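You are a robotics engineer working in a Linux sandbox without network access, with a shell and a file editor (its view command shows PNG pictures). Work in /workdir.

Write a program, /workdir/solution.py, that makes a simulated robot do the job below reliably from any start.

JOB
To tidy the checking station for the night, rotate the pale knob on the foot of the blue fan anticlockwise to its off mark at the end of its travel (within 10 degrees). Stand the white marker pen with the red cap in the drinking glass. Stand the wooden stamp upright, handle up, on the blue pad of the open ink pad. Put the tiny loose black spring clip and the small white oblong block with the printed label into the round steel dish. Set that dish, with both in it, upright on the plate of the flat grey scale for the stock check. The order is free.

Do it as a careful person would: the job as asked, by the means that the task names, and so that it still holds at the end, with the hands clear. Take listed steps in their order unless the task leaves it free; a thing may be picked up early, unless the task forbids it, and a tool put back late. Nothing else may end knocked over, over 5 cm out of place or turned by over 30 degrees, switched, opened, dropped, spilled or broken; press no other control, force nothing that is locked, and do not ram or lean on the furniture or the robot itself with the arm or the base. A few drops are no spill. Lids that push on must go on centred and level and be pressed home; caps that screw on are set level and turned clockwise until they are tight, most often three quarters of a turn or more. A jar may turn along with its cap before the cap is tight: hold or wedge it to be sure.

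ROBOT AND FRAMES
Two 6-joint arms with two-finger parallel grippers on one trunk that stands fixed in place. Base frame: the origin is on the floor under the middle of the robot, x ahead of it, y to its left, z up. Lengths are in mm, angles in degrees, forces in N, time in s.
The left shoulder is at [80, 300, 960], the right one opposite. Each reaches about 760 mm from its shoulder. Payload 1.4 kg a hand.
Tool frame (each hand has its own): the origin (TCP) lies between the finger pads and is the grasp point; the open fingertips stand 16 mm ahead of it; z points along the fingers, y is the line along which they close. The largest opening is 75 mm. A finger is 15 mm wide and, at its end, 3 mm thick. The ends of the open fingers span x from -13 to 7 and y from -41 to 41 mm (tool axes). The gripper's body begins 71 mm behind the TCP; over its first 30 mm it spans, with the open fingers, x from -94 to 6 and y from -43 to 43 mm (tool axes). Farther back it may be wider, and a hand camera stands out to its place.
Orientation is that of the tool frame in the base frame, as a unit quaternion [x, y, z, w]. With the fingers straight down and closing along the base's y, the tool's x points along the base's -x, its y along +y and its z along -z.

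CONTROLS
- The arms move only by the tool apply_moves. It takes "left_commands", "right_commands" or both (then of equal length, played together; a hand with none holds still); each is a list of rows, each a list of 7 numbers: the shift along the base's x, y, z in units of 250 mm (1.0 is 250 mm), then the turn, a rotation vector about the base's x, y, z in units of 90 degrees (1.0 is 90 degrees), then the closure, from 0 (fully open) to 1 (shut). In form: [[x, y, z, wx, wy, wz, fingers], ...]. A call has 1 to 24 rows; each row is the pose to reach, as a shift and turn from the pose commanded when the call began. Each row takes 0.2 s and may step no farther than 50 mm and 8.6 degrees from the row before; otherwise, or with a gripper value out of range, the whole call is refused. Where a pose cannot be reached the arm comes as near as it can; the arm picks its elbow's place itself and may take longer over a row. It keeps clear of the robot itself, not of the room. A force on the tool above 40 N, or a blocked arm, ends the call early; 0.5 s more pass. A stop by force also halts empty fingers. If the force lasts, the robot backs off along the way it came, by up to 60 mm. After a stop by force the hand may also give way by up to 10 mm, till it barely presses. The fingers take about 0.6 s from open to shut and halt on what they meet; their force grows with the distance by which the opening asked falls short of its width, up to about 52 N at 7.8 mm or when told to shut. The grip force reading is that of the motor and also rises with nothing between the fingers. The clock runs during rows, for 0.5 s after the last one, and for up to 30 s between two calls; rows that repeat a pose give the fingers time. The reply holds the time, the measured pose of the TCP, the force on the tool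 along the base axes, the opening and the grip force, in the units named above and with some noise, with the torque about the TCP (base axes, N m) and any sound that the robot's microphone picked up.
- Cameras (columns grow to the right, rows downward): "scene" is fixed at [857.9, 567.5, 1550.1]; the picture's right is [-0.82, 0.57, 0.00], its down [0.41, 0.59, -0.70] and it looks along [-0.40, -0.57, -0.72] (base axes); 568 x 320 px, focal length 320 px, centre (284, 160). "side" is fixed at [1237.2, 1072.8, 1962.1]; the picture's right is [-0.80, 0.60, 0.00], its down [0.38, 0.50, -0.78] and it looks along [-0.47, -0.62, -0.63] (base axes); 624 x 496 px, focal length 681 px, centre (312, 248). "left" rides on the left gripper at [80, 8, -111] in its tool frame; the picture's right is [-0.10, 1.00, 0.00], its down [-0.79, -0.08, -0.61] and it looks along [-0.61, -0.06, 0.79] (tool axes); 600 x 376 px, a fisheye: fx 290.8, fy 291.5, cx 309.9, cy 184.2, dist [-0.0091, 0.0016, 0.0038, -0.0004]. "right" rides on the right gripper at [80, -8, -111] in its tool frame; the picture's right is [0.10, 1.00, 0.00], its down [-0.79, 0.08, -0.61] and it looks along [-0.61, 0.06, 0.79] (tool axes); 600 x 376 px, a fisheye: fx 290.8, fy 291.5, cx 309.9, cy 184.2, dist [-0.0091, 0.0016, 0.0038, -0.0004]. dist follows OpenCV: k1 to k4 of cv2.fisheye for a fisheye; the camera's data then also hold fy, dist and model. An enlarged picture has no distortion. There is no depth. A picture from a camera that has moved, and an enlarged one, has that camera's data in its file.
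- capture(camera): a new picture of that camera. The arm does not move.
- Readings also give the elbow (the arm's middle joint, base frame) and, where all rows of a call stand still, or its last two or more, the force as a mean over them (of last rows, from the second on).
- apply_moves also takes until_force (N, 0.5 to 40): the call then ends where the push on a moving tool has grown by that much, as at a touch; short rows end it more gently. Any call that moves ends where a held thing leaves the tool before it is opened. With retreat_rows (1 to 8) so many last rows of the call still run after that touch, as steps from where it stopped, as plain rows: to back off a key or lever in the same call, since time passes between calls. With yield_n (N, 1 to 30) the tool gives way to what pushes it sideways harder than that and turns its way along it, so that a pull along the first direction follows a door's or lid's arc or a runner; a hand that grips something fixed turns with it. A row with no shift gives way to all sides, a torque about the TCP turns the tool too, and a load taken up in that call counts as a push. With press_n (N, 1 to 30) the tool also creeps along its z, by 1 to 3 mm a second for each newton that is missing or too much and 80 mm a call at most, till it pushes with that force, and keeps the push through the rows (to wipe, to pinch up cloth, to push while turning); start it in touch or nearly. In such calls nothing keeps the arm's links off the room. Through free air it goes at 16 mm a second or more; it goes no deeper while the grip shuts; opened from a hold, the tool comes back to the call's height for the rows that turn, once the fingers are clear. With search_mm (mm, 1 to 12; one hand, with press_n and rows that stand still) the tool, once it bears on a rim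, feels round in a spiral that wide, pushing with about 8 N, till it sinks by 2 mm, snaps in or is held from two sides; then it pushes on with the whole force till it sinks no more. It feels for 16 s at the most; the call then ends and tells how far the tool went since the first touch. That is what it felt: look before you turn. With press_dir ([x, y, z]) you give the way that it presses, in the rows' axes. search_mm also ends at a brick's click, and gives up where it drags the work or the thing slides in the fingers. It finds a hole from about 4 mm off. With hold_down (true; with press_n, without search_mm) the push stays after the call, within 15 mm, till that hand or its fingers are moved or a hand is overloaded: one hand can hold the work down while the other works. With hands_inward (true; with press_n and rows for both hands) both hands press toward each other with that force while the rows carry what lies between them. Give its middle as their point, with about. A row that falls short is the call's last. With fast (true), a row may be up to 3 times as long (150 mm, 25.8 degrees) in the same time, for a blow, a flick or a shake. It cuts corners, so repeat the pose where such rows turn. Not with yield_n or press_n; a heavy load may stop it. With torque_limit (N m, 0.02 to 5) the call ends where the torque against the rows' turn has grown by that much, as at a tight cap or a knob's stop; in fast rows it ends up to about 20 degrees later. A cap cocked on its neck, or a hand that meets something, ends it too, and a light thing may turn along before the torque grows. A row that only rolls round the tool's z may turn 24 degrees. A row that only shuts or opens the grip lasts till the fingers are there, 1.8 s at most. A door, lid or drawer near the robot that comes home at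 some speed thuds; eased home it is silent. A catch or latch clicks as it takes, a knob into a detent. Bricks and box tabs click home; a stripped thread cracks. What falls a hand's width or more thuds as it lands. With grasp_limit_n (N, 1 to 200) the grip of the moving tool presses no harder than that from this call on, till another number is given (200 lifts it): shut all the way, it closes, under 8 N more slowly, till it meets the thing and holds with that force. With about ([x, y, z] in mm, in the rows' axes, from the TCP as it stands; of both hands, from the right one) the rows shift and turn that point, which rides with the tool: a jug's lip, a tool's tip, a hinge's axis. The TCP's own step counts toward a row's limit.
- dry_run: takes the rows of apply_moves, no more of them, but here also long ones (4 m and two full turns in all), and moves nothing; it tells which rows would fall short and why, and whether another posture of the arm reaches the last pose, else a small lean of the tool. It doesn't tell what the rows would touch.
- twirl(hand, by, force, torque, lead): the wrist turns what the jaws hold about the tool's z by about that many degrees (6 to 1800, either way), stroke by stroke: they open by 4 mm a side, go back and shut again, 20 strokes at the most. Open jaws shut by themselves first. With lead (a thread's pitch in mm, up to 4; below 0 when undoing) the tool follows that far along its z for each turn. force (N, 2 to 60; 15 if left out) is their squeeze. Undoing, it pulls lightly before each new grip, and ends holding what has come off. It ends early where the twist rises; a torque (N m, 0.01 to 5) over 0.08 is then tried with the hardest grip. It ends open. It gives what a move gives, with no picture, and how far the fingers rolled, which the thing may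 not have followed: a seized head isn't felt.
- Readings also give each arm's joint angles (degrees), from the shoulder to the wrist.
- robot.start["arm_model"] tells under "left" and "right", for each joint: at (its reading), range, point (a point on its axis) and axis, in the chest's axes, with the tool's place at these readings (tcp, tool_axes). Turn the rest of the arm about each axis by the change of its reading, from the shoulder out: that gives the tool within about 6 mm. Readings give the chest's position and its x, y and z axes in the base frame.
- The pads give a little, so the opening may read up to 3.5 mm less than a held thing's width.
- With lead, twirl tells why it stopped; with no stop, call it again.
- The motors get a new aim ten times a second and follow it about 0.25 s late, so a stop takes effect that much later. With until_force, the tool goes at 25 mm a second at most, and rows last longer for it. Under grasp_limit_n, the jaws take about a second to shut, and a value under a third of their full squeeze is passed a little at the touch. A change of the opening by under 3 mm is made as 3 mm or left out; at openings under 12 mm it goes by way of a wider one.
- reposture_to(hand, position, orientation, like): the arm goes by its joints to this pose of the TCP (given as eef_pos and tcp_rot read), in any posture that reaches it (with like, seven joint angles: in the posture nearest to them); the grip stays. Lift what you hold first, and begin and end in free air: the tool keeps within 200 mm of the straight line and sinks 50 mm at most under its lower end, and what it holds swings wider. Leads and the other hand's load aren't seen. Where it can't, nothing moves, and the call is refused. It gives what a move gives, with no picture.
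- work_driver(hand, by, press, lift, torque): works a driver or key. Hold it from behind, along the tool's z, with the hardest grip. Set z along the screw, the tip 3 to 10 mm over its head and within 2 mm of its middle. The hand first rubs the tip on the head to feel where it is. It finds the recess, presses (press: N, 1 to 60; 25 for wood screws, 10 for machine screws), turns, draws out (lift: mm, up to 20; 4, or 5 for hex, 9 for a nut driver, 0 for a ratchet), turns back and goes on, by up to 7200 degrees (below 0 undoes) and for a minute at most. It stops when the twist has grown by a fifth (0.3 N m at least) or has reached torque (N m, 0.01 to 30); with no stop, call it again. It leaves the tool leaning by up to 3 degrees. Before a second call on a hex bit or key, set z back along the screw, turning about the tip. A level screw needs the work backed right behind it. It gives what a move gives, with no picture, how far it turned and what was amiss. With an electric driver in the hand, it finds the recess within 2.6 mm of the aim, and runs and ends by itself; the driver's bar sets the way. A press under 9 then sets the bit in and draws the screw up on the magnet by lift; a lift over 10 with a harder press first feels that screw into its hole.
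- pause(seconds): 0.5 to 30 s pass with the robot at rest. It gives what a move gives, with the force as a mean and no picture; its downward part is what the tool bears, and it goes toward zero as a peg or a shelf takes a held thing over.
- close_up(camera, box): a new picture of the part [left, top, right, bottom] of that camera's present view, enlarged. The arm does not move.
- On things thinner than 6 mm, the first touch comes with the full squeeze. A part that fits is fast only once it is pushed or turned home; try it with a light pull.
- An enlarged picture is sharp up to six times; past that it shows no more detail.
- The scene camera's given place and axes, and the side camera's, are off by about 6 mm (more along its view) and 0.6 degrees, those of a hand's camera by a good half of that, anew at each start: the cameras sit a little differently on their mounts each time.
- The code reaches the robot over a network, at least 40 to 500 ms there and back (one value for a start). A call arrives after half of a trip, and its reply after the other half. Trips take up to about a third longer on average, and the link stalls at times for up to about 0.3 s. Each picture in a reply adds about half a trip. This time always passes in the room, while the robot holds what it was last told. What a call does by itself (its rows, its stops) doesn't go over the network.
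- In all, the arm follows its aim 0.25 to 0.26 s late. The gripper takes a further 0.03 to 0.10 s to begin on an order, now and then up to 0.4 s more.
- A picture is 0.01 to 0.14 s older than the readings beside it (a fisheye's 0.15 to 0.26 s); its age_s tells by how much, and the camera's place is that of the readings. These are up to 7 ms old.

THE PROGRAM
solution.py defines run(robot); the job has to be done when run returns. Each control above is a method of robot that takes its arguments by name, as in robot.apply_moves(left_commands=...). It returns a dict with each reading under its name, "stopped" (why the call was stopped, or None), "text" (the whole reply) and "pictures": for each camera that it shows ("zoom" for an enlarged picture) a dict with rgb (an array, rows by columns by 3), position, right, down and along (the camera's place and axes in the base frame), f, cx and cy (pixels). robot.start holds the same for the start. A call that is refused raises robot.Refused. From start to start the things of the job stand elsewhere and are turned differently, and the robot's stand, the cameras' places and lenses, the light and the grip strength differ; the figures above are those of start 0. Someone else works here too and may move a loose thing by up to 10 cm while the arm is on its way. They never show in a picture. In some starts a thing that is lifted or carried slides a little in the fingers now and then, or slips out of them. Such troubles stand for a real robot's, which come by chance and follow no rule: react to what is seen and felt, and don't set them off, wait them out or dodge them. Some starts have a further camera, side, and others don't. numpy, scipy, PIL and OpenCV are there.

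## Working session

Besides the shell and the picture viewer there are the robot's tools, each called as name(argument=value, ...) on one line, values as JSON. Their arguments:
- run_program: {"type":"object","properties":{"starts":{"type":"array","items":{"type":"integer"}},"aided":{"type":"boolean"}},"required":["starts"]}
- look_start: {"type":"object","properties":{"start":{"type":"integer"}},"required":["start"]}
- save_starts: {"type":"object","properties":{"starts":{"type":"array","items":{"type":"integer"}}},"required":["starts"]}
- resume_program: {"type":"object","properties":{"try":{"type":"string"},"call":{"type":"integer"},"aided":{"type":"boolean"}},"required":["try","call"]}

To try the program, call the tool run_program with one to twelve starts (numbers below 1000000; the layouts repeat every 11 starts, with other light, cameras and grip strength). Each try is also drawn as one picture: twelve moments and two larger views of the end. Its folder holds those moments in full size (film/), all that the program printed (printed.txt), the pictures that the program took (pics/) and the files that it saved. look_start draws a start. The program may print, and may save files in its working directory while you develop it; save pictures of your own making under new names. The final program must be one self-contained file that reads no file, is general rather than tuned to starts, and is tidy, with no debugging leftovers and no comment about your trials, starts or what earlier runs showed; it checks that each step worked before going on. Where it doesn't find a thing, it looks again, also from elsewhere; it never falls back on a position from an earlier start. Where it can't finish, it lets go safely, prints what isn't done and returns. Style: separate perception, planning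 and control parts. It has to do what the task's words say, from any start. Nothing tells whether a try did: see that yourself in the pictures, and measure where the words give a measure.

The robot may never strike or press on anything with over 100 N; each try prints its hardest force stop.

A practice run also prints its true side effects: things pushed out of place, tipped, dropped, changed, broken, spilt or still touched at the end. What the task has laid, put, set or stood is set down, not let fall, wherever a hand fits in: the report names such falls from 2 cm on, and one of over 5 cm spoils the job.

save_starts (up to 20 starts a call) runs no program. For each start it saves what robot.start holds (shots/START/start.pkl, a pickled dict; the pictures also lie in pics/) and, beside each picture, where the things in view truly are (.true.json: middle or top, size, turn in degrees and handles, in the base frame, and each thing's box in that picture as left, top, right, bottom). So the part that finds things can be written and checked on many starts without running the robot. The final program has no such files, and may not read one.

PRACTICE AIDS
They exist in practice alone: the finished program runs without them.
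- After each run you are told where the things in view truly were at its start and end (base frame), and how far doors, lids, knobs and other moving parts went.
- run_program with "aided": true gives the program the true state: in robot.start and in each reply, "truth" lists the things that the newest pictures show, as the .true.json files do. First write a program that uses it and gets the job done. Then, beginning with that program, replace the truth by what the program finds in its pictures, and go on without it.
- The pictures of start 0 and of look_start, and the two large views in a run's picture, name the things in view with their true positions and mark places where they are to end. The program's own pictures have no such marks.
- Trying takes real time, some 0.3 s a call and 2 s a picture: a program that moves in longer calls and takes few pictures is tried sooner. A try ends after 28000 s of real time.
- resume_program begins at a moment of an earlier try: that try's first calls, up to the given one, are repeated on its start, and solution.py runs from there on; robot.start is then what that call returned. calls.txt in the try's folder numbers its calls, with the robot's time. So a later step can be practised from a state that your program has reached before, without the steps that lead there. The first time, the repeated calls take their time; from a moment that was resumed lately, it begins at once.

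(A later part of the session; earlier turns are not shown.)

```bash
cd /workdir && cat src/a_geometry.py && cat dev/trace.py dev/knob.py
```

```text
"""Tidy the checking station: fan off, pen in the glass, stamp on its pad, parts in the dish, dish on the scale.

The parts of this file, in order: geometry and the robot's model, perception (cameras, self-calibration,
finding things), planning (obstacles, grasps, routes), control (the hands) and the job itself.
Lengths are in mm and angles in radians. Poses are 4 x 4 matrices in the base frame.
"""
import contextlib
import copy
import itertools
from dataclasses import dataclass, field
from functools import cached_property

import cv2
import numpy as np
from scipy.spatial import ConvexHull
from scipy.spatial.transform import Rotation

BENCH = 760.0
SIDES = ("left", "right")
FULL_OPENING = 75.0
X, Y, Z = np.eye(3)
DEG = np.pi / 180


class Trouble(Exception):
    """A step cannot go on as planned."""


# ======================================================================================================
# Geometry and the robot's model
# ======================================================================================================

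def unit(vectors):
    return vectors / (np.linalg.norm(vectors, axis=-1, keepdims=True) + 1e-12)


def shift(offset):
    offset = np.asarray(offset, float)
    pose = np.tile(np.eye(4), offset.shape[:-1] + (1, 1))
    pose[..., :3, 3] = offset
    return pose


def twist(vector):
    """The turn by a rotation vector, as a pose."""
    vector = np.asarray(vector, float)
    pose = np.tile(np.eye(4), vector.shape[:-1] + (1, 1))
    pose[..., :3, :3] = Rotation.from_rotvec(vector.reshape(-1, 3)).as_matrix().reshape(vector.shape + (3,))
    return pose


def turn(axis, angle):
    return twist(np.asarray(angle, float)[..., None] * axis)


def rotation_between(start, end):
    """The rotation vector, in base axes, that turns one pose's axes into the other's."""
    change = end[..., :3, :3] @ np.swapaxes(start[..., :3, :3], -1, -2)
    return Rotation.from_matrix(change.reshape(-1, 3, 3)).as_rotvec().reshape(change.shape[:-1])


def apply(pose, points):
    """Points (n x 3) moved by a pose, or by each of many."""
    return points @ np.swapaxes(pose[..., :3, :3], -1, -2) + pose[..., None, :3, 3]


def inverse(pose):
    return np.linalg.inv(pose)


def moved(pose, offset):
    return shift(offset) @ pose


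def pivoted(pose, point, vector):
    """A pose turned about a point by a rotation vector."""
    return shift(point) @ twist(vector) @ shift(-point) @ pose


def pose_gap(first, second):
    """How far two poses are apart, with a radian counting as 100 mm."""
    return np.linalg.norm((first - second)[..., :3, :] * (70, 70, 70, 1), axis=(-2, -1))


def yaw_of(pose):
    return np.arctan2(pose[..., 1, 0], pose[..., 0, 0])


def heading(yaw):
    return np.stack([np.cos(yaw), np.sin(yaw), np.zeros_like(yaw)], -1)


def wrap(angle, period=2 * np.pi):
    return (angle + period / 2) % period - period / 2


def between(start, end, shares):
    """Poses on the straight way from one pose to another."""
    shares = np.asarray(shares, float)[:, None]
    poses = twist(shares * rotation_between(start, end)) @ start
    poses[:, :3, 3] = start[:3, 3] + shares * (end[:3, 3] - start[:3, 3])
    return poses


def tool_axes(yaw, pitch, roll=0.0):
    """Fingers that lean from straight down by pitch toward the heading yaw, rolled about themselves."""
    return turn(Z, yaw) @ turn(Y, np.pi - np.asarray(pitch)) @ turn(Z, roll)


def combinations(*ranges):
    """One flat array for each range, which together run through all their combinations."""
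    return [grid.ravel() for grid in np.meshgrid(*ranges, indexing="ij")]


def degrees(first, last, step):
    return np.arange(first, last + step / 2, step) * DEG


def box_corners(low, high):
    return np.array(list(itertools.product(*zip(low, high))), float)


def circle(radius, height, count=36):
    return radius * heading(np.arange(count) * 2 * np.pi / count) + height * Z


class Chain:
    """An arm's kinematics: a turning base, three joints in one plane, and a wrist whose axes meet."""

    SQUARE = np.radians([0, 0, 90, 0, 90, 0])
    PLAIN_AXES = np.array([Z, Y, Y, Y, Z, X])
    MASSES = np.array([0, 1.4, 1.0, 0.45, 0.4, 0.7])

    def __init__(self, model, chest):
        self.base = np.eye(4)
        self.live = [i for i, axis in enumerate(model["axis"]) if any(axis)]
        self.limits = np.radians(model["range"])[self.live]
        self.points = np.array(model["point"])[self.live] + chest
        self.axes = unit(np.array(model["axis"], float)[self.live])
        tool = shift(np.add(model["tcp"], chest))
        tool[:3, :3] = np.transpose(model["tool_axes"])
        links = self.links(2 * self.SQUARE - np.radians(model["at"])[self.live])
        self.points = apply(links, self.points[:, None])[:, 0]
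        self.axes = np.round(np.einsum("jab,jb->ja", links[:, :3, :3], self.axes))
        self.tool = links[5] @ tool
        self.tool[:3, :3] = np.round(self.tool[:3, :3])
        self.points[:, 1] = self.tool[1, 3] = self.points[0, 1]
        self.wrist = np.array([self.points[4, 0], self.points[0, 1], self.points[5, 2]])
        self.centres = np.vstack([(self.points[:4] + self.points[1:5]) / 2, self.points[5],
                                  apply(self.tool, np.array([[-35, 0, -90]]))])

    def links(self, joints):
        """How each link has moved since the square posture."""
        motion, links = self.base, []
        for j, (point, axis) in enumerate(zip(self.points, self.axes)):
            motion = motion @ shift(point) @ turn(axis, joints[..., j] - self.SQUARE[j]) @ shift(-point)
            links.append(motion)
        return np.stack(links, -3)

    def forward(self, joints):
        return self.links(joints)[..., 5, :, :] @ self.tool

    def solve(self, pose):
        """The joints for tool poses, and the room left to the nearest joint limit (below 0: out of reach)."""
        motion = inverse(self.base) @ pose @ inverse(self.tool)
        wrist = apply(motion, self.wrist[None])[..., 0, :] - self.points[0]
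        swing = np.arctan2(wrist[..., 1], wrist[..., 0])
        m = turn(Z, -swing) @ motion
        pitch = np.arctan2(-m[..., 2, 0], m[..., 0, 0])
        shoulder, upper, fore = np.diff(self.points[:4], axis=0)
        hand = self.wrist[0] - self.points[3, 0]
        out = np.hypot(wrist[..., 0], wrist[..., 1]) - hand * np.cos(pitch) - shoulder[0]
        up = wrist[..., 2] + hand * np.sin(pitch) - shoulder[2]
        a, b = np.linalg.norm(upper), np.linalg.norm(fore)
        cosine = (out ** 2 + up ** 2 - a ** 2 - b ** 2) / (2 * a * b)
        bend = np.arccos(np.clip(cosine, -1, 1))
        lean = np.arctan2(out, up) - np.arctan2(b * np.sin(bend), a + b * np.cos(bend))
        elbow = bend - np.arctan2(fore[0], fore[2])
        plain = np.stack([swing, lean, elbow, wrap(pitch - lean - elbow), np.arcsin(np.clip(m[..., 1, 0], -1, 1)),
                          np.arctan2(-m[..., 1, 2], m[..., 1, 1])], -1)
        joints = self.SQUARE + plain * np.sum(self.axes * self.PLAIN_AXES, -1)
        room = np.minimum(joints - self.limits[:, 0], self.limits[:, 1] - joints).min(-1)
        return joints, np.minimum(room, (bend - 12 * DEG) / 2)

    def jacobian(self, joints, point):
        """How a point riding on the tool shifts (rows 0 to 2) and turns (3 to 5) with each joint."""
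        links = self.links(joints)
        axes = np.einsum("...jab,jb->...ja", links[..., :3, :3], self.axes)
        levers = point[..., None, :] - apply(links, self.points[:, None])[..., 0, :]
        return np.swapaxes(np.concatenate(np.broadcast_arrays(np.cross(axes, levers), axes), -1), -1, -2)

    def weight(self, joints):
        """The torque (N m) of the arm's own weight on each joint."""
        centres = apply(self.links(joints), self.centres[:, None])[..., 0, :]
        lifts = self.jacobian(joints[..., None, :], centres)[..., 2, :]
        return -9.81e-3 * np.sum(lifts * self.MASSES[:, None] * np.tri(6), -2)


FINGER_SLICES = ((16, -7, 3), (6, -17, 5), (-5, -27, 7), (-18, -40, 13), (-31, -52, 18), (-44, -65, 24),
                 (-57, -96, 31), (-72, -98, 32))
PALM_SLICES = ((-68, -98, 10, 50), (-80, -98, 10, 50), (-93, -98, 10, 50), (-94, -74, -14, 30), (-120, -74, -14, 30))
FINGER_EDGE = 6.0


def gripper_slices(opening):
    """Both fingers and the palm, each as a row of rectangles across the tool's z."""
    fingers = [np.array([box_corners((back, side * opening / 2, z), (FINGER_EDGE, side * (opening / 2 + thick), z))[::2]
                         for z, back, thick in FINGER_SLICES]) for side in (-1, 1)]
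    palm = np.array([box_corners((low, -half, z), (high, half, z))[::2] for z, low, high, half in PALM_SLICES])
    return fingers + [palm]


def finger_points(opening, reach=-75):
    """Points along the edges and faces of both fingers, back to the depth reach."""
    points = []
    for slices in gripper_slices(opening)[:2]:
        slices = np.concatenate([slices, (slices[:-1] + slices[1:])[:5] / 2])
        for corners in slices[slices[:, 0, 2] >= reach]:
            for share in np.linspace(0, 1, 2 + int((corners[2, 0] - corners[0, 0]) / 25)):
                points.extend(corners[:2] + share * (corners[2:] - corners[:2]))
    return np.array(points)


class Body:
    """An arm's bulk, as balls on its links."""

    def __init__(self, chain, lens):
        self.chain = chain
        cube = apply(lens, box_corners((-9, -9, -22), (9, 9, -4)))
        stalk = np.linspace((-10, 0, -121), cube.mean(0), 7)
        palm = np.array(list(itertools.product((-86, -58, -30, -2), (-38, -13, 13, 38), (-81,))))
        motor = np.linspace((-44, 0, -110), (-44, 0, -185), 4)
        self.on_tool = self.balls((cube, 4), (stalk, 6), (palm, 14), (np.array([[-84, 0, -102]]), 18), (motor, 32))
        joints = chain.points
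        self.on_links = {1: self.balls((np.linspace(joints[1], joints[2], 6), 50), (joints[2:3], 62)),
                         2: self.balls((np.linspace(joints[2], joints[3], 6), 42)),
                         3: self.balls((chain.wrist + np.outer((48, 75), Z), 40))}

    @staticmethod
    def balls(*groups):
        return (np.vstack([centres for centres, _ in groups]),
                np.concatenate([np.full(len(centres), float(radius)) for centres, radius in groups]))

    def bulk(self, joints):
        """The centres and radii of the balls of everything but the fingers."""
        links = self.chain.links(joints)
        groups = [(links[..., 5, :, :] @ self.chain.tool, self.on_tool)]
        groups += [(links[..., link, :, :], balls) for link, balls in self.on_links.items()]
        return (np.concatenate([apply(pose, centres) for pose, (centres, _) in groups], -2),
                np.concatenate([radii for _, (_, radii) in groups]))


import pickle, time, traceback, inspect, os
np.set_printoptions(precision=1, suppress=True, linewidth=200)
LOG = open("log.txt", "w")
STATE = {"t": 0, "n": 0, "truth": {}, "cap": 1300}
class Cap(BaseException): pass
def log(*a): print(f"[{STATE['n']} {STATE['t']:.0f}s]", *a, file=LOG, flush=True)
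class Recorder:
    def __init__(self, robot):
        self.robot, self.start, self.Refused = robot, robot.start, robot.Refused
    def __getattr__(self, name):
        def call(**k):
            if STATE["t"] > STATE["cap"]: raise Cap()
            r = getattr(self.robot, name)(**k)
            STATE["n"] += 1; STATE["t"] = r.get("time_s", STATE["t"])
            if "right_contact_force" in r: STATE["reply"] = r
            for t in r.get("truth") or []: STATE["truth"][t["name"] + (" top" if "top" in t else "")] = t
            extra = [l for l in r["text"].split("\n") if any(w in l.lower() for w in ("sound", "heard", "click", "thud", "short", "stopped"))]
            if r.get("stopped") or extra or name == "reposture_to": log("  REPLY", name, r.get("stopped"), extra)
            return r
        return call
def wrap_method(cls, name, show):
    old = getattr(cls, name) if inspect.isclass(cls) else cls[name]
    def new(*a, **k):
        t0 = time.process_time()
        try:
            r = old(*a, **k)
        except Trouble as e:
            if not hasattr(e, "told"): e.told = log("  TROUBLE in", name, e)
            raise
        except Exception as e:
            if not hasattr(e, "told"): e.told = log("  ERROR", traceback.format_exc()); print("ERROR", repr(e)[:200])
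            raise
        text = show(r, *a, **k)
        if text: log(name, text, f"cpu {time.process_time() - t0:.1f}" if time.process_time() - t0 > 3 else "")
        return r
    setattr(cls, name, new) if inspect.isclass(cls) else cls.__setitem__(name, new)
TRUE = {'scale':'check scale','dish':'steel parts dish','ink pad':'ink pad top','glass':'tumbler','block':'LED driver','pen':'marker pen','stamp':'rubber stamp','clip':'spare clip','knob':'desk fan speed dial'}
def true(t):
    e = STATE["truth"].get(TRUE.get(t.kind.name))
    return f" true {np.array(e.get('centre', e.get('top')))}" if e else ""
def brief(t): return f"{t.kind.name} {t.middle} yaw {np.degrees(yaw_of(t.pose)):.0f} tilt {np.degrees(t.tilt):.0f} q{t.quality:.2f} e{t.exposure:.1f} v{len(t.views)}"
def tool(hand, pose):
    j, room = hand.solve(pose)
    return f"{hand.side[0]} {pose[:3, 3].round()} p{np.degrees(np.arccos(-pose[2, 2])):.0f} j5 {np.degrees(j[4]) - 90:.0f} j6 {np.degrees(j[5]):.0f} r{np.degrees(room):.0f}"
def pack(v): return dict(png=cv2.imencode(".png", v.rgb)[1], clear=np.packbits(v.clear > .5), focal=v.focal, centre=v.centre, bend=v.bend, pose=v.station.pose, offset=v.balance.offset, side=v.station.side)
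def snap(label, thing, before=None, views=None, **more):
    others = JOB.workplace.others(thing.kind) if label not in ("load", "knob", "standby") else []
    label = f"fit_{STATE['n']:03d}_{label}_{thing.kind.name.replace(' ', '')}"
    pickle.dump(dict(kind=thing.kind.name, pose=thing.pose, before=(before or thing).pose, others=[(o.kind.name, o.pose) for o in others], truth=dict(STATE["truth"]),
                     views=[pack(v) for v in views or thing.views], **more), open(label + ".pkl", "wb"))
    for k, v in enumerate(thing.views[:3]):
        c = thing.middle; ray = unit(c - v.place); r = unit(np.cross(ray, Z)); d = np.cross(ray, r); half = thing.kind.radius * 1.2 + 12
        g = np.linspace(-half, half, 300); P = c + g[None, :, None] * r + g[:, None, None] * d
        im = cv2.remap(np.ascontiguousarray(v.rgb[..., ::-1]), v.project(P).astype(np.float32), None, cv2.INTER_CUBIC)
        if v.shows(apply(thing.pose, thing.kind.corners)):
            P, N, off, ev, share, pixel = sightlines(thing, v, others, 2.0)
            q = P - v.place; q = q * (np.linalg.norm(c - v.place) / (q @ ray))[:, None] + v.place - c
            good = ev[:, np.abs(off) < 1.2 + pixel / 2].max(1) > .5 if len(P) else []
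            for p, ok in zip(np.c_[q @ r, q @ d] / half * 149.5 + 149.5, good):
                cv2.circle(im, tuple(int(x) for x in np.clip(p, -999, 9999) * 16), 12, (0, 255, 0) if ok else (0, 0, 255), -1, cv2.LINE_AA, 4)
        cv2.putText(im, f"{label[4:]} {thing.quality:.2f}", (2, 296), 0, 0.45, (0, 255, 255), 1)
        cv2.imwrite(f"{label}_{k}.jpg", im)
    return brief(thing) + (f" moved {thing.middle - before.middle} {np.degrees(np.linalg.norm(rotation_between(before.pose, thing.pose))):.1f}d" if before else "") + true(thing)
G = globals()
_fit = fit
def fit(thing, *a, **k):
    r = _fit(thing, *a, **k)
    caller = inspect.currentframe().f_back.f_code.co_name
    if caller in ("aim", "push_knob"): log(caller, snap({"aim": "aim"}.get(caller, "standby"), r, thing))
    return r
def pickled_world():
    pickle.dump((JOB.robot_start, {s: h.errors.values for s, h in JOB.hands.items()}, [(t.kind.name, t.pose) for t in JOB.things.values()], JOB.workplace.clutter.away), open(f"world_{STATE['n']:03d}.pkl", "wb"))
wrap_method(Workplace, "survey", lambda r, w, v: "; ".join(f"{t.kind.name} {t.place[:2].round()} {t.quality:.2f}" for t in w.things.values()) + f" missing {[k.name for k in w.missing]}"
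            + (pickle.dump([pack(x) for x in v], open(f"survey_{STATE['n']:03d}.pkl", "wb")) or "" if w.missing else ""))
wrap_method(Workplace, "match", lambda r, w, k, v: snap("match", r, w.things[k], v))
wrap_method(Workplace, "search_near", lambda r, w, k, v: f"{r} " + snap("search", w.things[k], None, v))
wrap_method(G, "read_knob", lambda r, f, v: snap("knob", r[0]) + f" setting {np.degrees(r[1]):.1f} true {STATE['truth'].get('desk fan speed dial', {}).get('now')}")
wrap_method(G, "fit_load", lambda r, load, t, v: snap("load", Thing(r.kind, t @ r.pose, r.quality, r.views), Thing(r.kind, t @ load.pose), tool=t) + f" in tool {r.middle - load.middle} {np.degrees(rotation_between(load.pose, r.pose))}")
wrap_method(G, "plan_stroke", lambda r, h, *a: f"cost {r[1]:.1f} start {np.degrees(r[0].start):.0f} yaw {np.degrees(np.arctan2(r[0].axes[1, 2], r[0].axes[0, 2])):.0f} " + tool(h, r[0].pose(r[0].start)))
wrap_method(G, "plan_transfer", lambda r, h, t, *a: f"{t.kind.name} " + (f"{r[0].cost:.1f} of {r[1]:.1f} {tool(h, r[0].pose)}" if r[0] else h.side + " none"))
wrap_method(Job, "plan_release", lambda r, j, h, *a: f"{r.cost:.1f} {tool(h, r.pose)}")
wrap_method(G, "plan_route", lambda r, h, e, *a: f"{len(r)} legs to {tool(h, e)}")
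wrap_method(Hand, "settle", lambda r, h, t, *a: f"{(h.pose - t)[:3, 3]}")
wrap_method(Hand, "line", lambda r, h, t, *a, **k: f"{t[:3, 3]} miss {(h.pose - t)[:3, 3]}" if inspect.currentframe().f_back.f_back.f_code.co_name != "push_on" else "")
wrap_method(Hand, "lower", lambda r, h, t, *a: f"rests at {r:.1f} off {(h.pose - t)[:3, 3]}")
wrap_method(Hand, "fingers", lambda r, h, o, *a, **k: f"asked {o:.0f} got {h.opening} force {STATE['reply'][h.side + '_grasp_force']}")
wrap_method(Stroke, "angle", lambda r, s, p: f"left {np.degrees(s.end - r):.0f} off {(p - s.pose(r))[:3, 3]} F {np.linalg.norm(JOB.hands['right'].force):.1f} felt {STATE['reply']['right_contact_force']}")
for name in ("recover", "switch_off_fan", "bring_home", "locate", "pick_up", "deliver"): wrap_method(Job, name, lambda *a: "")
wrap_method(Job, "attempt", lambda r, j, s: f"==== {s.name} {r}" + ("" if r else (print(f"{STATE['t']:.0f}s {s.name}: {j.undone[s]}") or pickled_world() or "")))
_add = Calibration.add
def add(c, views, searches):
    before = views[0].station.pose.copy(); _add(c, views, searches); s = views[0].station
    if s.side: log("calib", (s.pose - before)[:3, 3], "support", c.support(s), "model", (c.errors[s.side].camera(s)[0] - s.pose)[:3, 3])
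Calibration.add = add
_send = Hand.send
SENDS = []
def send(h, aims, *a, **k):
    before = h.read_joints; _send(h, aims, *a, **k)
    SENDS.append(dict(n=STATE["n"], side=h.side, aims=np.array(aims), before=before, after=h.read_joints, force=h.force.copy(), caller=inspect.currentframe().f_back.f_code.co_name))
Hand.send = send
def extra(job): pass
def run(robot):
    global JOB
    JOB = Job(Recorder(robot)); JOB.robot_start = {k: ({c: {a: b for a, b in p.items() if a != "rgb"} for c, p in v.items()} if k == "pictures" else v) for k, v in robot.start.items()}
    try:
        JOB.work(); extra(JOB); JOB.finish()
    except Cap:
        print("TIME CAP")
    except Exception:
        log(traceback.format_exc()); print("CRASH", traceback.format_exc()[-300:])
    pickle.dump(SENDS, open("sends.pkl", "wb"))
    log("end", [k.name for k in JOB.undone])
STEPS = {KNOB: STEPS[KNOB]}
STATE["cap"] = 420
Job.PASSES = 1
def extra(job):
    hand = job.hands["right"]; a = shift([430, -300, 980]) @ tool_axes(0, 20 * DEG)
    def there_and_back():
        for d in (60 * Y, -40 * Z, 0 * X): hand.line(moved(a, d))
    job.go(hand, a); there_and_back()
    try:
        rows = hand.solve(between(a, moved(a, 90 * X), np.linspace(0, 1, 7)[1:]))[0]
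        hand.send(rows - hand.errors.deviation(rows, hand.drift), until_force=0.5)
    except Trouble as e:
        log("STOP", e)
    hand.stopped = True; p = hand.pose; hand.resume(); log("resumed", (hand.pose - p)[:3, 3]); hand.line(a); there_and_back()
```

```bash
cd /workdir && sed -n 1,260p src/c_things.py
```

```text
# ======================================================================================================
# Perception: the things, and how they are found
# ======================================================================================================

class Box:
    """A box with rounded upright edges."""

    def __init__(self, low, high, rounding=1.0, colour=None):
        self.middle, self.half = np.add(high, low) / 2, np.subtract(high, low) / 2
        self.rounding, self.colour = rounding, colour
        core = self.half - (rounding, rounding, 0)
        self.vertices = (self.middle + box_corners(-core, core)[:, None] + circle(rounding, 0, 12)).reshape(-1, 3)

    def distance(self, points):
        over = np.abs(points - self.middle) - self.half + (self.rounding, self.rounding, 0)
        sideways = np.hypot(*np.moveaxis(np.maximum(over[..., :2], 0), -1, 0)) + np.minimum(over[..., :2].max(-1), 0)
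        sideways, upward = sideways - self.rounding, over[..., 2]
        return np.hypot(np.maximum(sideways, 0), np.maximum(upward, 0)) + np.minimum(np.maximum(sideways, upward), 0)


class Lathe:
    """A convex profile of (radius, height) points, spun about the z axis of a pose; filled to the axis unless hollow."""

    def __init__(self, profile, colour=None, pose=np.eye(4), hollow=False):
        profile = np.array(profile, float)
        self.colour, self.to_local = colour, inverse(pose)
        self.vertices = apply(pose, np.vstack([circle(radius, height, 32) for radius, height in profile]))
        section = profile if hollow else np.vstack([profile, profile * (-1, 1)])
        angles = np.arange(16) * np.pi / 8
        self.normals = np.vstack([ConvexHull(section).equations[:, :2], np.c_[np.cos(angles), np.sin(angles)]])
        self.normals = self.normals[hollow | (self.normals[:, 0] > -1e-6)]
        self.limits = np.max(section @ self.normals.T, 0)

    def distance(self, points):
        local = apply(self.to_local, points)
        flat = np.stack([np.hypot(local[..., 0], local[..., 1]), local[..., 2]], -1)
        return np.max(flat @ self.normals.T - self.limits, -1)


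@dataclass(eq=False)
class Kind:
    """What a thing looks like, with its origin under its middle when it rests as usual."""

    name: str
    parts: list
    period: float = 2 * np.pi
    rim: tuple = None
    tumbled: tuple = ()
    proof: float = 0.5

    def __post_init__(self):
        self.vertices = np.vstack([part.vertices for part in self.parts])
        self.vertices = self.vertices[ConvexHull(self.vertices).vertices]
        self.shown = [part for part in self.parts if part.colour]
        points = circle(*self.rim[:2]) if self.rim else np.vstack([part.vertices for part in self.shown])
        self.corners = box_corners(points.min(0), points.max(0))
        self.middle = self.corners.mean(0)
        self.radius = np.linalg.norm(points - self.middle, axis=-1).max()
        self.box = box_corners(self.vertices.min(0), self.vertices.max(0))

    @cached_property
    def skin(self):
        """Points spread over the outside."""
        edges = self.vertices[ConvexHull(self.vertices).simplices[:, :2]]
        points = np.vstack([self.vertices, *np.linspace(edges[:, 0], edges[:, 1], 12)])
        cells = np.round((points - self.middle) / max(self.radius / 6, 4))
        return points[np.unique(cells, axis=0, return_index=True)[1]]

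    def rest(self, tumble=np.eye(4)):
        """The thing's pose over the origin, when it has been turned over in some way."""
        return moved(tumble, -apply(tumble, self.middle[None])[0] * (1, 1, 0) - apply(tumble, self.vertices)[:, 2].min() * Z)


@dataclass(eq=False)
class Thing:
    kind: Kind
    pose: np.ndarray
    quality: float = 1.0
    views: list = field(default_factory=list)
    exposure: float = 0.0

    @property
    def place(self):
        return self.pose[:3, 3]

    @property
    def middle(self):
        return apply(self.pose, self.kind.middle[None])[0]

    @property
    def tilt(self):
        return np.arccos(np.clip(self.pose[2, 2], -1, 1))

    def distance(self, points):
        local = apply(inverse(self.pose), points)
        return np.min([part.distance(local) for part in self.kind.parts], 0)


ALONG_X = turn(Y, np.pi / 2)
PEN_AXIS = shift(9 * Z) @ ALONG_X
FAN_AXIS = shift([32, 0, 265]) @ ALONG_X
KNOB_SEAT = shift(65 * X)
DIAL, KNOB_TOP, RIDGE = 36.0, 50.0, np.array([15.5, 4.5, 61.3])
PAN_CENTRE, PAD_CENTRE = np.array([18.0, 0, 18]), np.array([0, 0, 14.0])
DISH_FLOOR, GLASS_FLOOR, STAMP_BALL = 13.5, 10.0, 63.0

BLOCK = Kind("block", [Box((-37, -18, 1), (37, 18, 21), 3, "grey"), Box((-36.5, -17.5, 0), (36.5, 17.5, 21)),
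                       Box((-36.5, -17.5, 21), (36.5, 17.5, 22), 3, "pale")], np.pi, tumbled=(turn(X, np.pi / 2),))
CLIP = Kind("clip", [Box((-15, -2.3, 0.4), (4, 1.2, 13.6), 0.3, "black"), Box((3, -1.8, 0.4), (14, 1.6, 13.6), 0.3, "black"),
                     Box((13, -1, 1), (19.5, 1.7, 13), 0.8, "black"),
                     *(Lathe([(3.3, low), (3.3, low + 1.8)], "black", shift([-15, 2.8, 0])) for low in (0, 12.2))],
            tumbled=(turn(X, np.pi), turn(X, 1.62), turn(X, -1.44)), proof=0.6)
PEN = Kind("pen", [Lathe([(8.4, -67.5), (8.4, -59)], "red", PEN_AXIS), Lathe([(8.4, -59), (8.4, 20)], "pale", PEN_AXIS),
                   Lathe([(9.2, 23), (9.2, 64), (7, 67.5)], "red", PEN_AXIS)])
STAMP = Kind("stamp", [Box((-31, -15, 5), (31, 15, 19), 3, "orange"), Box((-30, -15, 0), (30, 15, 5)),
                       Lathe([(8.5, 19), (7.5, 36)], "orange"),
                       Lathe([(7.5, 36), (13.5, 52), (15.5, 62), (14.5, 69), (10.5, 75), (4, 78)], "orange")],
             np.pi, tumbled=(turn(X, np.pi / 2), turn(Y, 106 * DEG)))
DISH = Kind("dish", [Lathe([(60, 0), (66, DISH_FLOOR)]), Lathe([(64, 8), (66, 8), (75, 42), (72, 42)], hollow=True)],
            0, rim=(74, 42, "glint"), proof=0.55)
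GLASS = Kind("glass", [Lathe([(34, 0), (35, GLASS_FLOOR)]), Lathe([(31, 0), (34, 0), (40, 92), (37, 92)], hollow=True)],
             0, rim=(38.8, 92, "dark line"), proof=0.4)
PAD = Kind("ink pad", [Box((-31.5, -50.5, 13.5), (31.5, 50.5, 14), 1, "blue"), Box((-36, -55, 0), (36, 55, 15)),
                       Box((38, -54, 0), (108, 54, 6), 1, "grey")])
SCALE = Kind("scale", [Box((-110, -85, 13), (110, 85, 18), 15, "pale"), Box((-108, -83, 0), (108, 83, 13), 15),
                       Box((-99, -30, 18), (-75, 30, 18.2), 1, "green"), Box((-97, -66, 18), (-75, -44, 21), 10)])
FAN = Kind("fan", [Lathe([(104, 3), (104, 12), (85, 20), (28, 36)], "blue"), Lathe([(34.5, 10), (34.5, 36)], "blue", KNOB_SEAT),
                   Lathe([(24, 36), (17, 120)], "blue"), Lathe([(16, 36), (14, KNOB_TOP)], "pale", KNOB_SEAT),
                   Lathe([(20, 120), (20, 230)]), Lathe([(55, -142), (55, -40)], None, FAN_AXIS),
                   Box((-220, -70, 0), (-95, 70, 15)),
                   Lathe([(60, -55), (110, -40), (136, -6), (136, 6), (122, 28), (90, 47), (35, 58)], None, FAN_AXIS)])
KNOB = Kind("knob", [Lathe([(15.8, 36), (14, KNOB_TOP)], "grey"),
                     Box((-RIDGE[0], -RIDGE[1], KNOB_TOP), RIDGE, 2, "grey")], np.pi)
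COUNTER = Kind("counter", [Box((-29, -35, 2), (29, 35, 44), 6, "green"), Box((-32, -48, 0), (32, 48, 2)),
                           Lathe([(12, 55), (12, 61)], "pale", shift([2, 11, 0])),
                           Lathe([(7.5, 54), (7.5, 59)], "red", shift([2, -21, 0])), Box((-12, -30, 44), (16, 25, 56), 12)],
               proof=0.4)

HOMES = {DISH: SCALE, BLOCK: DISH, CLIP: DISH, STAMP: PAD, PEN: GLASS}
FLOORS = {SCALE: PAN_CENTRE[2], PAD: PAD_CENTRE[2], DISH: DISH_FLOOR}


def level_under(points, things):
    """The height of what a thing would rest on, if it were let down at some points."""
    level = np.full(points.shape[:-1], BENCH)
    for thing in things:
        if thing.kind in FLOORS:
            floor = thing.place[2] + FLOORS[thing.kind]
            level = np.where(thing.distance(points * (1, 1, 0) + (floor - 2) * Z) < 0, np.maximum(level, floor), level)
    return level


def ramp(values, low, high):
    return np.clip((values - low) / (high - low), 0, 1)


def likeness(tints, colour):
    """From 0 to 1: how well tints (log brightness, red over green, green over blue) match a colour."""
    light, red, yellow = np.moveaxis(tints, -1, 0)
    warmth, green = red + yellow, yellow - red
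    neutral = ramp(warmth, 0.28, 0.13) * ramp(warmth, -0.5, -0.25)
    return {"pale": lambda: neutral * ramp(light, 0.1, 0.35),
            "grey": lambda: neutral,
            "green": lambda: neutral * ramp(green, 0.05, 0.12),
            "black": lambda: ramp(light + 2 * warmth, 0.25, -0.1) * ramp(light, 0.15, -0.1) * ramp(warmth, -0.5, -0.25),
            "red": lambda: ramp(green, -0.25, -0.5) * ramp(red, 0.3, 0.5),
            "blue": lambda: ramp(warmth, -0.25, -0.55),
            "orange": lambda: ramp(warmth + green + light / 4, 0.52, 0.72) * ramp(green, -0.1, 0),
            "wood": lambda: ramp(warmth, 0.12, 0.25) * ramp(green, 0.12, 0.06) * ramp(light, -0.9, -0.6)}[colour]()


def outline(kind, pose, eye, spacing):
    """Points on the edges that a thing shows to an eye, their outward normals and the colours inside of them."""
    if kind.rim:
        count = int(2 * np.pi * kind.rim[0] / spacing)
        points = apply(pose, circle(*kind.rim[:2], count))
        return points, unit(np.cross(np.roll(points, -1, 0) - np.roll(points, 1, 0), points - eye)), np.full(count, kind.rim[2])
    ahead = apply(pose, kind.middle[None])[0] - eye
    axes = np.linalg.svd(ahead[None])[2][1:]

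    def flat(points):
        return (points - eye) @ axes.T * (ahead @ ahead) / np.maximum((points - eye) @ ahead, 1.0)[:, None]

    parts = [apply(pose, part.vertices) for part in kind.shown]
    hulls = [ConvexHull(flat(vertices)) for vertices in parts]
    edges = []
    for part, vertices, hull in zip(kind.shown, parts, hulls):
        loop = vertices[np.r_[hull.vertices, hull.vertices[0]]]
        marks = np.r_[0, np.cumsum(np.linalg.norm(np.diff(flat(loop), axis=0), axis=-1))]
        along = np.linspace(0, marks[-1], int(marks[-1] / spacing) + 4, endpoint=False) + 0.01
        index = np.searchsorted(marks, along) - 1
        steps = loop[index + 1] - loop[index]
        points = loop[index] + steps * ((along - marks[index]) / np.diff(marks)[index])[:, None]
        normals = unit(np.cross(steps, points - eye))
        normals *= np.sign(np.sum(normals * (points - vertices.mean(0)), -1, keepdims=True))
        keep = np.ones(len(points), bool)
        for other, cover in zip(kind.shown, hulls):
            if other is not part and (other.colour == part.colour or other.vertices[:, 2].mean() > part.vertices[:, 2].mean() + 1):
                keep &= np.max(flat(points + 1.5 * normals) @ cover.equations[:, :2].T + cover.equations[:, 2], -1) > 0
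        edges.append((points[keep], normals[keep], np.full(keep.sum(), part.colour)))
    return [np.concatenate(column) for column in zip(*edges)]


def edge_evidence(view, points, normals, colours, reach):
    """For each edge point and each offset along its normal: how much the picture shows that edge there."""
    pixel = np.linalg.norm(points.mean(0) - view.place) / view.focal[0]
    step = max(reach / 16, 0.6 * pixel, 0.2)
    width = max(int(round((1.6 + pixel) / step)), 2)
    offsets = step * np.arange(-int(reach / step) - 1 - width, int(reach / step) + 2 + width)
    pixels = view.project(points[:, None] + offsets[:, None] * normals[:, None])
    tints, clear = view.tints(pixels, step / pixel), sample(view.clear, pixels) > 0.99
    windows = np.lib.stride_tricks.sliding_window_view
    light = windows(tints[..., 0], 2 * width + 1, 1)
    if colours[0] == "dark line":
        evidence = ramp(np.minimum(light[..., 0], light[..., -1]) - light[..., width - 1:width + 2].mean(-1), 0.03, 0.25)
    elif colours[0] == "glint":
        change = np.linalg.norm(np.diff(tints * (1, 1.5, 1.5), axis=1), axis=-1)
        evidence = np.tanh(np.maximum(windows(change, 2 * width, 1) @ np.hanning(2 * width + 2)[1:-1] - 0.08, 0) / 0.35)
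    else:
        match = np.zeros(clear.shape)
        for colour in set(colours):
            match[colours == colour] = likeness(tints[colours == colour], colour)
        by_colour = 0.65 * (1 - match[:, -width:].mean(1, keepdims=True))
        match, tints = windows(match, 2 * width + 1, 1), windows(tints, 2 * width + 1, 1)
        inside, outside = match[..., :width].mean(-1), match[..., -width:].mean(-1)
        contrast = np.linalg.norm(tints[..., :width].mean(-1) - tints[..., -width:].mean(-1), axis=-1)
        evidence = by_colour * np.maximum(inside - outside, 0) + (1 - by_colour) * inside * np.tanh(contrast / 0.3)
    seen = windows(clear, 2 * width + 1, 1).all(-1)
    return offsets[width:-width], evidence * seen, seen[:, seen.shape[1] // 2], pixel


def sightlines(thing, view, others, reach):
    """A thing's edge points that a view can see, with the evidence along their normals."""
    points, normals, colours = outline(thing.kind, thing.pose, view.place, np.clip(thing.kind.radius / 9, 2, 7))
    offsets, evidence, seen, pixel = edge_evidence(view, points, normals, colours, reach)
    for other in others:
        if passes_near(view.place, thing, other):
            way = points[:, None] + np.linspace(0.03, 0.9, 30)[:, None] * (view.place - points)[:, None]
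            seen &= other.distance(way).min(-1) > 0
    return points[seen], normals[seen], offsets, evidence[seen], seen.mean(), pixel


def passes_near(eye, thing, other):
    way = np.linspace(thing.middle, eye, 12)
    return other.kind is not GLASS and other.distance(way).min() < thing.kind.radius + 20


LEVEL = np.diag([25, 25, 0, 0, 0, 0.5])
FREE = np.diag([25, 25, 25, 0.4, 0.4, 0.5])
UPRIGHT = np.diag([12, 12, 3, 0.25, 0.25, 0.25])


def fit(thing, views, others=(), reaches=(10, 5, 2.5), freedom=LEVEL):
    """The thing, moved to where its edges lie on those in the views, and rated by how much of them shows.

    The rows of freedom are the shifts and turns (about its middle) by which it is likely to be off.
    """
    thing = Thing(thing.kind, thing.pose, 0.0, list(views))
    views = [view for view in views if view.shows(apply(thing.pose, thing.kind.corners))]
    used = np.zeros(len(freedom))
```

```bash
cd /workdir && sed -n 260,570p src/c_things.py
```

```text
    used = np.zeros(len(freedom))
    for reach in reaches if views else ():
        equations = [edge_equations(thing, view, others, reach) for view in views]
        slopes, misses, weights = (np.concatenate(column) for column in zip(*equations))
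        slopes, step = slopes @ freedom.T, np.zeros(len(freedom))
        for tolerance in np.geomspace(reach, max(reach / 6, 0.6), 5):
            weighted = slopes.T * weights / (1 + ((misses - slopes @ step) / tolerance) ** 2) ** 2
            step = np.linalg.solve(weighted @ slopes + np.eye(len(step)), weighted @ misses - used)
        used += step
        thing.pose = moved(pivoted(thing.pose, thing.middle, step @ freedom[:, 3:]), step @ freedom[:, :3])
    shown = 0.0
    for view in views:
        _, _, offsets, evidence, share, pixel = sightlines(thing, view, others, 2.0)
        if share > 0.25:
            shown += evidence[:, np.abs(offsets) < 1.2 + pixel / 2].max(1).mean() * share / (0.5 + pixel)
            thing.exposure += share / (0.5 + pixel)
    thing.quality = shown / max(thing.exposure, 0.25)
    return thing


def edge_equations(thing, view, others, reach):
    """How a thing's edge points move across their edges with its pose, how far they should, and how surely."""
    points, normals, offsets, evidence, share, pixel = sightlines(thing, view, others, reach)
    favoured = evidence * (1 - 0.4 * (offsets / offsets[-1]) ** 2)
    peak = evidence ** 3 * (np.abs(offsets - offsets[favoured.argmax(1), None]) < 1.0 + pixel)
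    weights = favoured.max(1) ** 2 / (0.5 + pixel ** 2) * 16 * share / max(len(points), 1)
    return np.c_[normals, np.cross(points - thing.middle, normals)], peak @ offsets / (peak.sum(1) + 1e-9), weights


def best_fit(kind, poses, views, others=(), reach=10, freedom=LEVEL):
    """The best of the fits that start from many guesses."""
    rough = sorted((fit(Thing(kind, pose), views, others, (reach,), freedom) for pose in poses), key=rating)
    return max((fit(thing, views, others, (0.7 * reach, 0.4 * reach, 2), freedom) for thing in rough[-4:]), key=rating)


def rating(thing):
    return thing.quality


class Plans:
    """Views laid over each other as seen from above, to search a part of the bench in."""

    def __init__(self, views, low, high):
        self.views, self.grid = views, Grid(np.array(low, float), np.array(high, float), 2.0)
        self.layers = {}

    def layer(self, colour, height):
        """How much the views agree on a colour at each place of some height."""
        key = colour, int(round(height / 4))
        if key not in self.layers:
            stations = {}
            for view in self.views:
                pixels, coarseness = view.plan_pixels(self.grid, height)
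                weight = cv2.erode(sample(view.clear, pixels), square(3)) * (coarseness < 6) / (1 + coarseness ** 2 / 4)
                if view.place[2] > height + 25 and weight.any():
                    match = self.likeness(view.tints(pixels, 1.5 / np.median(coarseness[weight > 0])), colour)
                    known = stations.get(view.station, 0 * weight[None])
                    stations[view.station] = np.where(weight > known[0], [weight, weight * np.log(match + 0.15)], known)
            weights, total = np.sum([*stations.values(), np.zeros((2, *self.grid.shape), np.float32)], 0)
            layer = (np.exp(total / (weights + 1e-6)) - 0.15) * weights / (weights + 0.05)
            self.layers[key] = self.small_spots(layer) if colour == "black" else layer
        return self.layers[key]

    def small_spots(self, layer):
        """A layer without its long patches, such as leads, edges and shadows."""
        _, labels, boxes, _ = cv2.connectedComponentsWithStats((layer > 0.22).astype(np.uint8))
        long = np.hypot(boxes[:, 2], boxes[:, 3]) * self.grid.cell > 75
        long[0] = False
        return layer * (1 - cv2.dilate(long[labels].astype(np.uint8), square(5)))

    @staticmethod
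    def likeness(tints, colour):
        light = np.ascontiguousarray(tints[..., 0])
        if colour == "dark line":
            return ramp(cv2.morphologyEx(light, cv2.MORPH_BLACKHAT, square(5)), 0.05, 0.3)
        if colour == "glint":
            return ramp(cv2.morphologyEx(light, cv2.MORPH_GRADIENT, square(2)), 0.08, 0.45)
        return likeness(tints, colour)

    def patterns(self, kind, pose):
        """For each coloured part: its colour, its height and a kernel that answers to its plan."""
        half = int((kind.radius + np.linalg.norm(kind.middle[:2]) + 16) / self.grid.cell)
        places = self.grid.cell * np.mgrid[-half:half + 1, -half:half + 1].transpose(1, 2, 0)
        if kind.rim:
            off = np.abs(np.linalg.norm(places, axis=-1) - kind.rim[0])
            yield kind.rim[2], kind.rim[1], (off < 1.6) / np.sum(off < 1.6) - (np.abs(off - 7) < 3) / np.sum(np.abs(off - 7) < 3)
        for part in kind.shown:
            vertices = apply(pose, part.vertices)
            if np.ptp(vertices[:, 2]) < 60:
                walls = ConvexHull(vertices[:, :2]).equations
                off = np.max(places @ walls[:, :2].T + walls[:, 2], -1)
                inside, around = off < 0, (off > 3) & (off < 12)
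                yield part.colour, vertices[:, 2].mean(), inside / inside.sum() - around / around.sum()

    def guesses(self, kind, rest, level, others, count):
        """The likeliest poses of a thing that rests in some way on a level."""
        period = kind.period if rest[2, 2] > 0.99 else 2 * np.pi
        yaws = np.arange(0, max(period, 0.01), np.clip(7 / kind.radius, 0.1, 0.26))
        poses = turn(Z, yaws) @ rest
        scores = np.array([np.mean([cv2.filter2D(self.layer(colour, level + height), -1, kernel.astype(np.float32))
                                    for colour, height, kernel in self.patterns(kind, pose)], 0) for pose in poses])
        if level == BENCH:
            span = int(2 * (kind.radius + 30) / self.grid.cell)
            scores *= ramp(cv2.blur(self.layer("wood", BENCH), (span, span)), 0.03, 0.15)
        cells = np.argwhere(scores.max(0) > 0.06)
        feet = np.insert(self.grid.places(cells), 2, level + 5, 1)
        wrong = np.abs(level_under(feet, others) - level) > 2
        for other in others:
            wrong |= other.distance(feet) < 4
        scores[(slice(None), *cells[wrong].T)] = 0
        for _ in range(count):
            index, row, column = np.unravel_index(scores.argmax(), scores.shape)
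            if scores[index, row, column] > 0.06:
                yield Thing(kind, moved(poses[index], np.r_[self.grid.places((row, column)), level]), scores[index, row, column])
            alike = np.abs(wrap(yaws - yaws[index], max(period, 0.01))) < 0.6
            scores[alike, max(row - 6, 0):row + 7, max(column - 6, 0):column + 7] = 0

    def find(self, kind, others, level=BENCH, tumbled=False):
        """Matches for a kind of thing on some level, where no other thing is."""
        found = []
        for rest in [kind.rest(tumble) for tumble in kind.tumbled] if tumbled else [np.eye(4)]:
            for guess in self.guesses(kind, rest, level, others, 12):
                if len(found) < 3 or max(thing.quality for thing in found) < 0.72:
                    found.append(fit(guess, best_views(guess, self.views), others, (8, 5, 3, 2)))
        return found


def best_views(thing, views, count=5):
    """The views that show a thing largest, one from each station."""
    corners = apply(thing.pose, thing.kind.corners)
    size = {view: view.shows(corners) ** 2 * view.focal[0] / np.linalg.norm(thing.middle - view.place) for view in views}
    best = {view.station: view for view in sorted(size, key=size.get) if size[view] > 0}
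    return sorted(best.values(), key=size.get, reverse=True)[:count]


class Clutter:
    """Places amid the bench where no view shows its wood and no known thing stands: something low lies there."""

    TOP = BENCH + 45

    def __init__(self, views, things):
        self.grid = Grid(np.array([200.0, -700.0]), np.array([920.0, 760.0]), 4.0)
        wood, seen = np.zeros((2, *self.grid.shape), np.float32)
        for view in views:
            pixels, coarseness = view.plan_pixels(self.grid, BENCH)
            shown = (sample(view.clear, pixels) > 0.99) & (coarseness < 8)
            wood += shown * likeness(view.tints(pixels, 2), "wood")
            seen += shown
        free = (wood > 0.5) & (wood > 0.15 * seen)
        bench = np.zeros(self.grid.shape, np.uint8)
        fill_hull(bench, np.argwhere(cv2.erode(free.astype(np.uint8), square(9)))[:, ::-1], 1)
        cells = np.argwhere(bench & ~free & (seen > 0))
        for thing in things:
            cells = cells[thing.distance(np.insert(self.grid.places(cells), 2, BENCH + 12, 1)) > 30]
        covered = np.zeros(self.grid.shape, np.uint8)
        covered[tuple(cells.T)] = 1
        covered = cv2.morphologyEx(covered, cv2.MORPH_OPEN, square(7))
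        self.away = np.minimum(cv2.distanceTransform(1 - covered, cv2.DIST_L2, 5) * self.grid.cell, 200)

    def distance(self, points):
        columns, rows = np.moveaxis(np.clip(self.grid.pixels(points).round(), 0, np.array(self.grid.shape[::-1]) - 1), -1, 0)
        away, above = self.away[rows.astype(int), columns.astype(int)], points[..., 2] - self.TOP
        return np.where(away > 0, np.hypot(away, np.maximum(above, 0)), above)


class Workplace:
    """Keeps track of the things on the bench."""

    KINDS = (FAN, SCALE, DISH, PAD, COUNTER, GLASS, BLOCK, PEN, STAMP, CLIP)
    LOW, HIGH = np.array([270, -560]), np.array([840, 600])

    def __init__(self):
        self.things = {}
        self.missing = set(self.KINDS)
        self.clutter = None

    def others(self, *kinds):
        return [thing for thing in self.things.values() if thing.kind not in kinds]

    def contents(self, kind):
        """The kinds of thing that lie in the dish, if that is what is asked about."""
        parts = (CLIP, BLOCK) if kind is DISH and DISH in self.things else ()
        return [part for part in parts if part in self.things and self.is_placed(part)]

    def note(self, thing):
        """Notes a thing's new pose. What lies in it has gone along."""
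        for part in self.contents(thing.kind):
            self.things[part].pose = thing.pose @ inverse(self.things[DISH].pose) @ self.things[part].pose
        self.things[thing.kind] = thing

    def survey(self, views):
        """Looks all over the bench for the missing things."""
        plans = Plans(views, self.LOW, self.HIGH)
        for kind in self.KINDS:
            if kind in self.missing:
                self.search(kind, plans)

    def search_near(self, kind, views, reach=170):
        spot = self.things[kind].middle[:2]
        low = np.clip(spot - reach, self.LOW, self.HIGH - reach)
        return self.search(kind, Plans(views, low, np.minimum(low + 2 * reach, self.HIGH)))

    def search(self, kind, plans):
        """Looks for a thing on the bench, on other things and in its home, standing as usual or fallen over."""
        others = self.others(kind)
        floors = [thing.place[2] + FLOORS[thing.kind] for thing in others if thing.kind in FLOORS and kind in HOMES]
        found = []
        for tumbled, level in itertools.product((False, True), (BENCH, *floors)):
            if all(thing.quality < 0.72 for thing in found):
                found += plans.find(kind, others, level, tumbled)
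        if kind in (PEN, BLOCK) and HOMES[kind] in self.things and all(thing.quality < 0.72 for thing in found):
            found.append(self.fit_at_home(kind, plans.views))
        return bool(found) and self.accept(max(found, key=rating))

    def fit_at_home(self, kind, views):
        """The best match for the pen as it may lean in the glass, or for the block as it may lie in the dish."""
        foot = self.things[HOMES[kind]].place
        if kind is PEN:
            ends, leans, ways = combinations((-1, 1), degrees(12, 30, 18), degrees(0, 330, 30))
            feet = foot + (GLASS_FLOOR + 4) * Z - 36 * np.tan(leans)[:, None] * heading(ways)
            poses, freedom = shift(feet) @ turn(Z, ways) @ turn(Y, leans) @ pen_on_end(ends), UPRIGHT
        else:
            spots = foot + np.vstack([DISH_FLOOR * Z, circle(20, DISH_FLOOR, 6)])
            poses, freedom = (shift(spots)[:, None] @ turn(Z, degrees(0, 160, 20))).reshape(-1, 4, 4), LEVEL
        return best_fit(kind, poses, best_views(Thing(kind, poses[0]), views, 3), self.others(kind), 12, freedom)

    def match(self, kind, views):
        """A thing as new views show it about where it was."""
        if kind is PEN and self.is_placed(PEN):
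            return self.fit_at_home(PEN, views)
        known, others = self.things[kind], self.others(kind)
        views = best_views(known, views)
        flips = pivoted(known.pose, known.middle, np.pi * known.pose[:3, :3].T) if kind is CLIP else ()
        thing = best_fit(kind, [known.pose, *flips], views, others)
        if kind in HOMES and len(views) > 1 and thing.quality < 0.7:
            tilted = fit(thing, views, others, (10, 7, 4, 2), FREE)
            if tilted.quality > thing.quality + 0.12:
                return tilted
        return thing

    def accept(self, thing):
        """Takes a match as the thing's new pose, if it is good enough."""
        if thing.quality > thing.kind.proof:
            self.note(thing)
            self.missing.discard(thing.kind)
        return thing.quality > thing.kind.proof

    def is_placed(self, kind):
        """Whether a thing, as last seen, is where it belongs."""
        thing = self.things[kind]
        pose = inverse(self.things[HOMES[kind]].pose) @ thing.pose
        points, middle = apply(pose, kind.vertices), apply(pose, kind.middle[None])[0]
        lowest = points[points[:, 2].argmin()]
        if kind is PEN:
            return np.hypot(*lowest[:2]) < 42 and abs(pose[2, 0]) > 0.7
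        if kind is STAMP:
            return thing.tilt < 10 * DEG and np.all(np.abs(middle[:2]) < (12, 18)) and lowest[2] > 7
        if kind is DISH:
            return thing.tilt < 6 * DEG and np.all(np.abs(middle - PAN_CENTRE)[:2] < 18) and lowest[2] > 9
        return np.hypot(*middle[:2]) < 62 and 0 < middle[2] < 42


def pen_on_end(upper_end):
    """The pen's pose when it stands at the origin with its cap up (1) or down (-1)."""
    return shift(67.5 * Z) @ turn(Y, -upper_end * np.pi / 2) @ shift(-9 * Z)


def read_knob(fan, views):
    """The knob, and how far its ridge stands clockwise of the off mark."""
    seat = Thing(KNOB, fan.pose @ KNOB_SEAT)
    views = best_views(seat, views)
    knob = best_fit(KNOB, seat.pose @ turn(Z, degrees(0, 160, 20)), views, (), 7)
    if knob.quality < KNOB.proof:
        raise Trouble("the fan's knob cannot be made out")
    off = find_off_mark(knob.place, yaw_of(fan.pose) + np.pi, views)
    return knob, wrap(off - yaw_of(knob.pose) - 70 * DEG, np.pi) + 70 * DEG


def find_off_mark(axis, expected, views):
    """The direction of the figure 0 on the dial. The figures 1 and 2 follow it clockwise, 60 degrees apart."""
    ways = expected + degrees(-150, 30, 1)
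    ring = axis + DIAL * Z + np.arange(23.5, 30)[:, None, None] * heading(ways)
    ink = np.zeros(len(ways))
    for view in views:
        pixels = view.project(ring)
        red = sample(view.rgb, pixels)[..., 0] * (sample(view.clear, pixels) > 0.99)
        ink += cv2.morphologyEx(red, cv2.MORPH_TOPHAT, np.ones((1, 15), np.uint8)).mean(0)
    ink = np.convolve(ink, np.hanning(21), "same")
    comb = ink[20:41] + ink[80:101] + ink[140:161]
    return ways[140 + comb.argmax()] if 0 < comb.argmax() < 20 else expected


def fit_load(load, tool, views):
    """A held thing, in the tool's frame, where views show it. It may have slid, swung or sagged between the pads."""
    expected, pads, (x, y, z) = tool @ load.pose, apply(tool, PAD_SPOT[None])[0], tool[:3, :3].T
    turns = np.array([0.09 * x, 0.12 * y, 0.07 * z])
    freedom = np.block([[np.array([2.5 * x, y, 2.5 * z]), np.zeros((3, 3))],
                        [np.cross(turns, apply(expected, load.kind.middle[None]) - pads), turns]])
    views = best_views(Thing(load.kind, expected), views)
    seen = fit(Thing(load.kind, expected), views, (), (5, 3, 2), freedom)
    if seen.quality < 0.8:
        most = 12 if load.kind is DISH else 72
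        slides, swings, sags = combinations((0, 8), degrees(-most, most, 12), degrees(-7, 7, 7))
        poses = moved(expected, slides[:, None] * unit(y[2] * y - Z))
        poses = pivoted(poses, pads, swings[:, None] * y + sags[:, None] * x)
        other = best_fit(load.kind, poses, views, (), 7, freedom)
        seen = other if other.quality > max(seen.quality + 0.08, 0.6) else seen
    return Thing(load.kind, inverse(tool) @ seen.pose, seen.quality, views)
```

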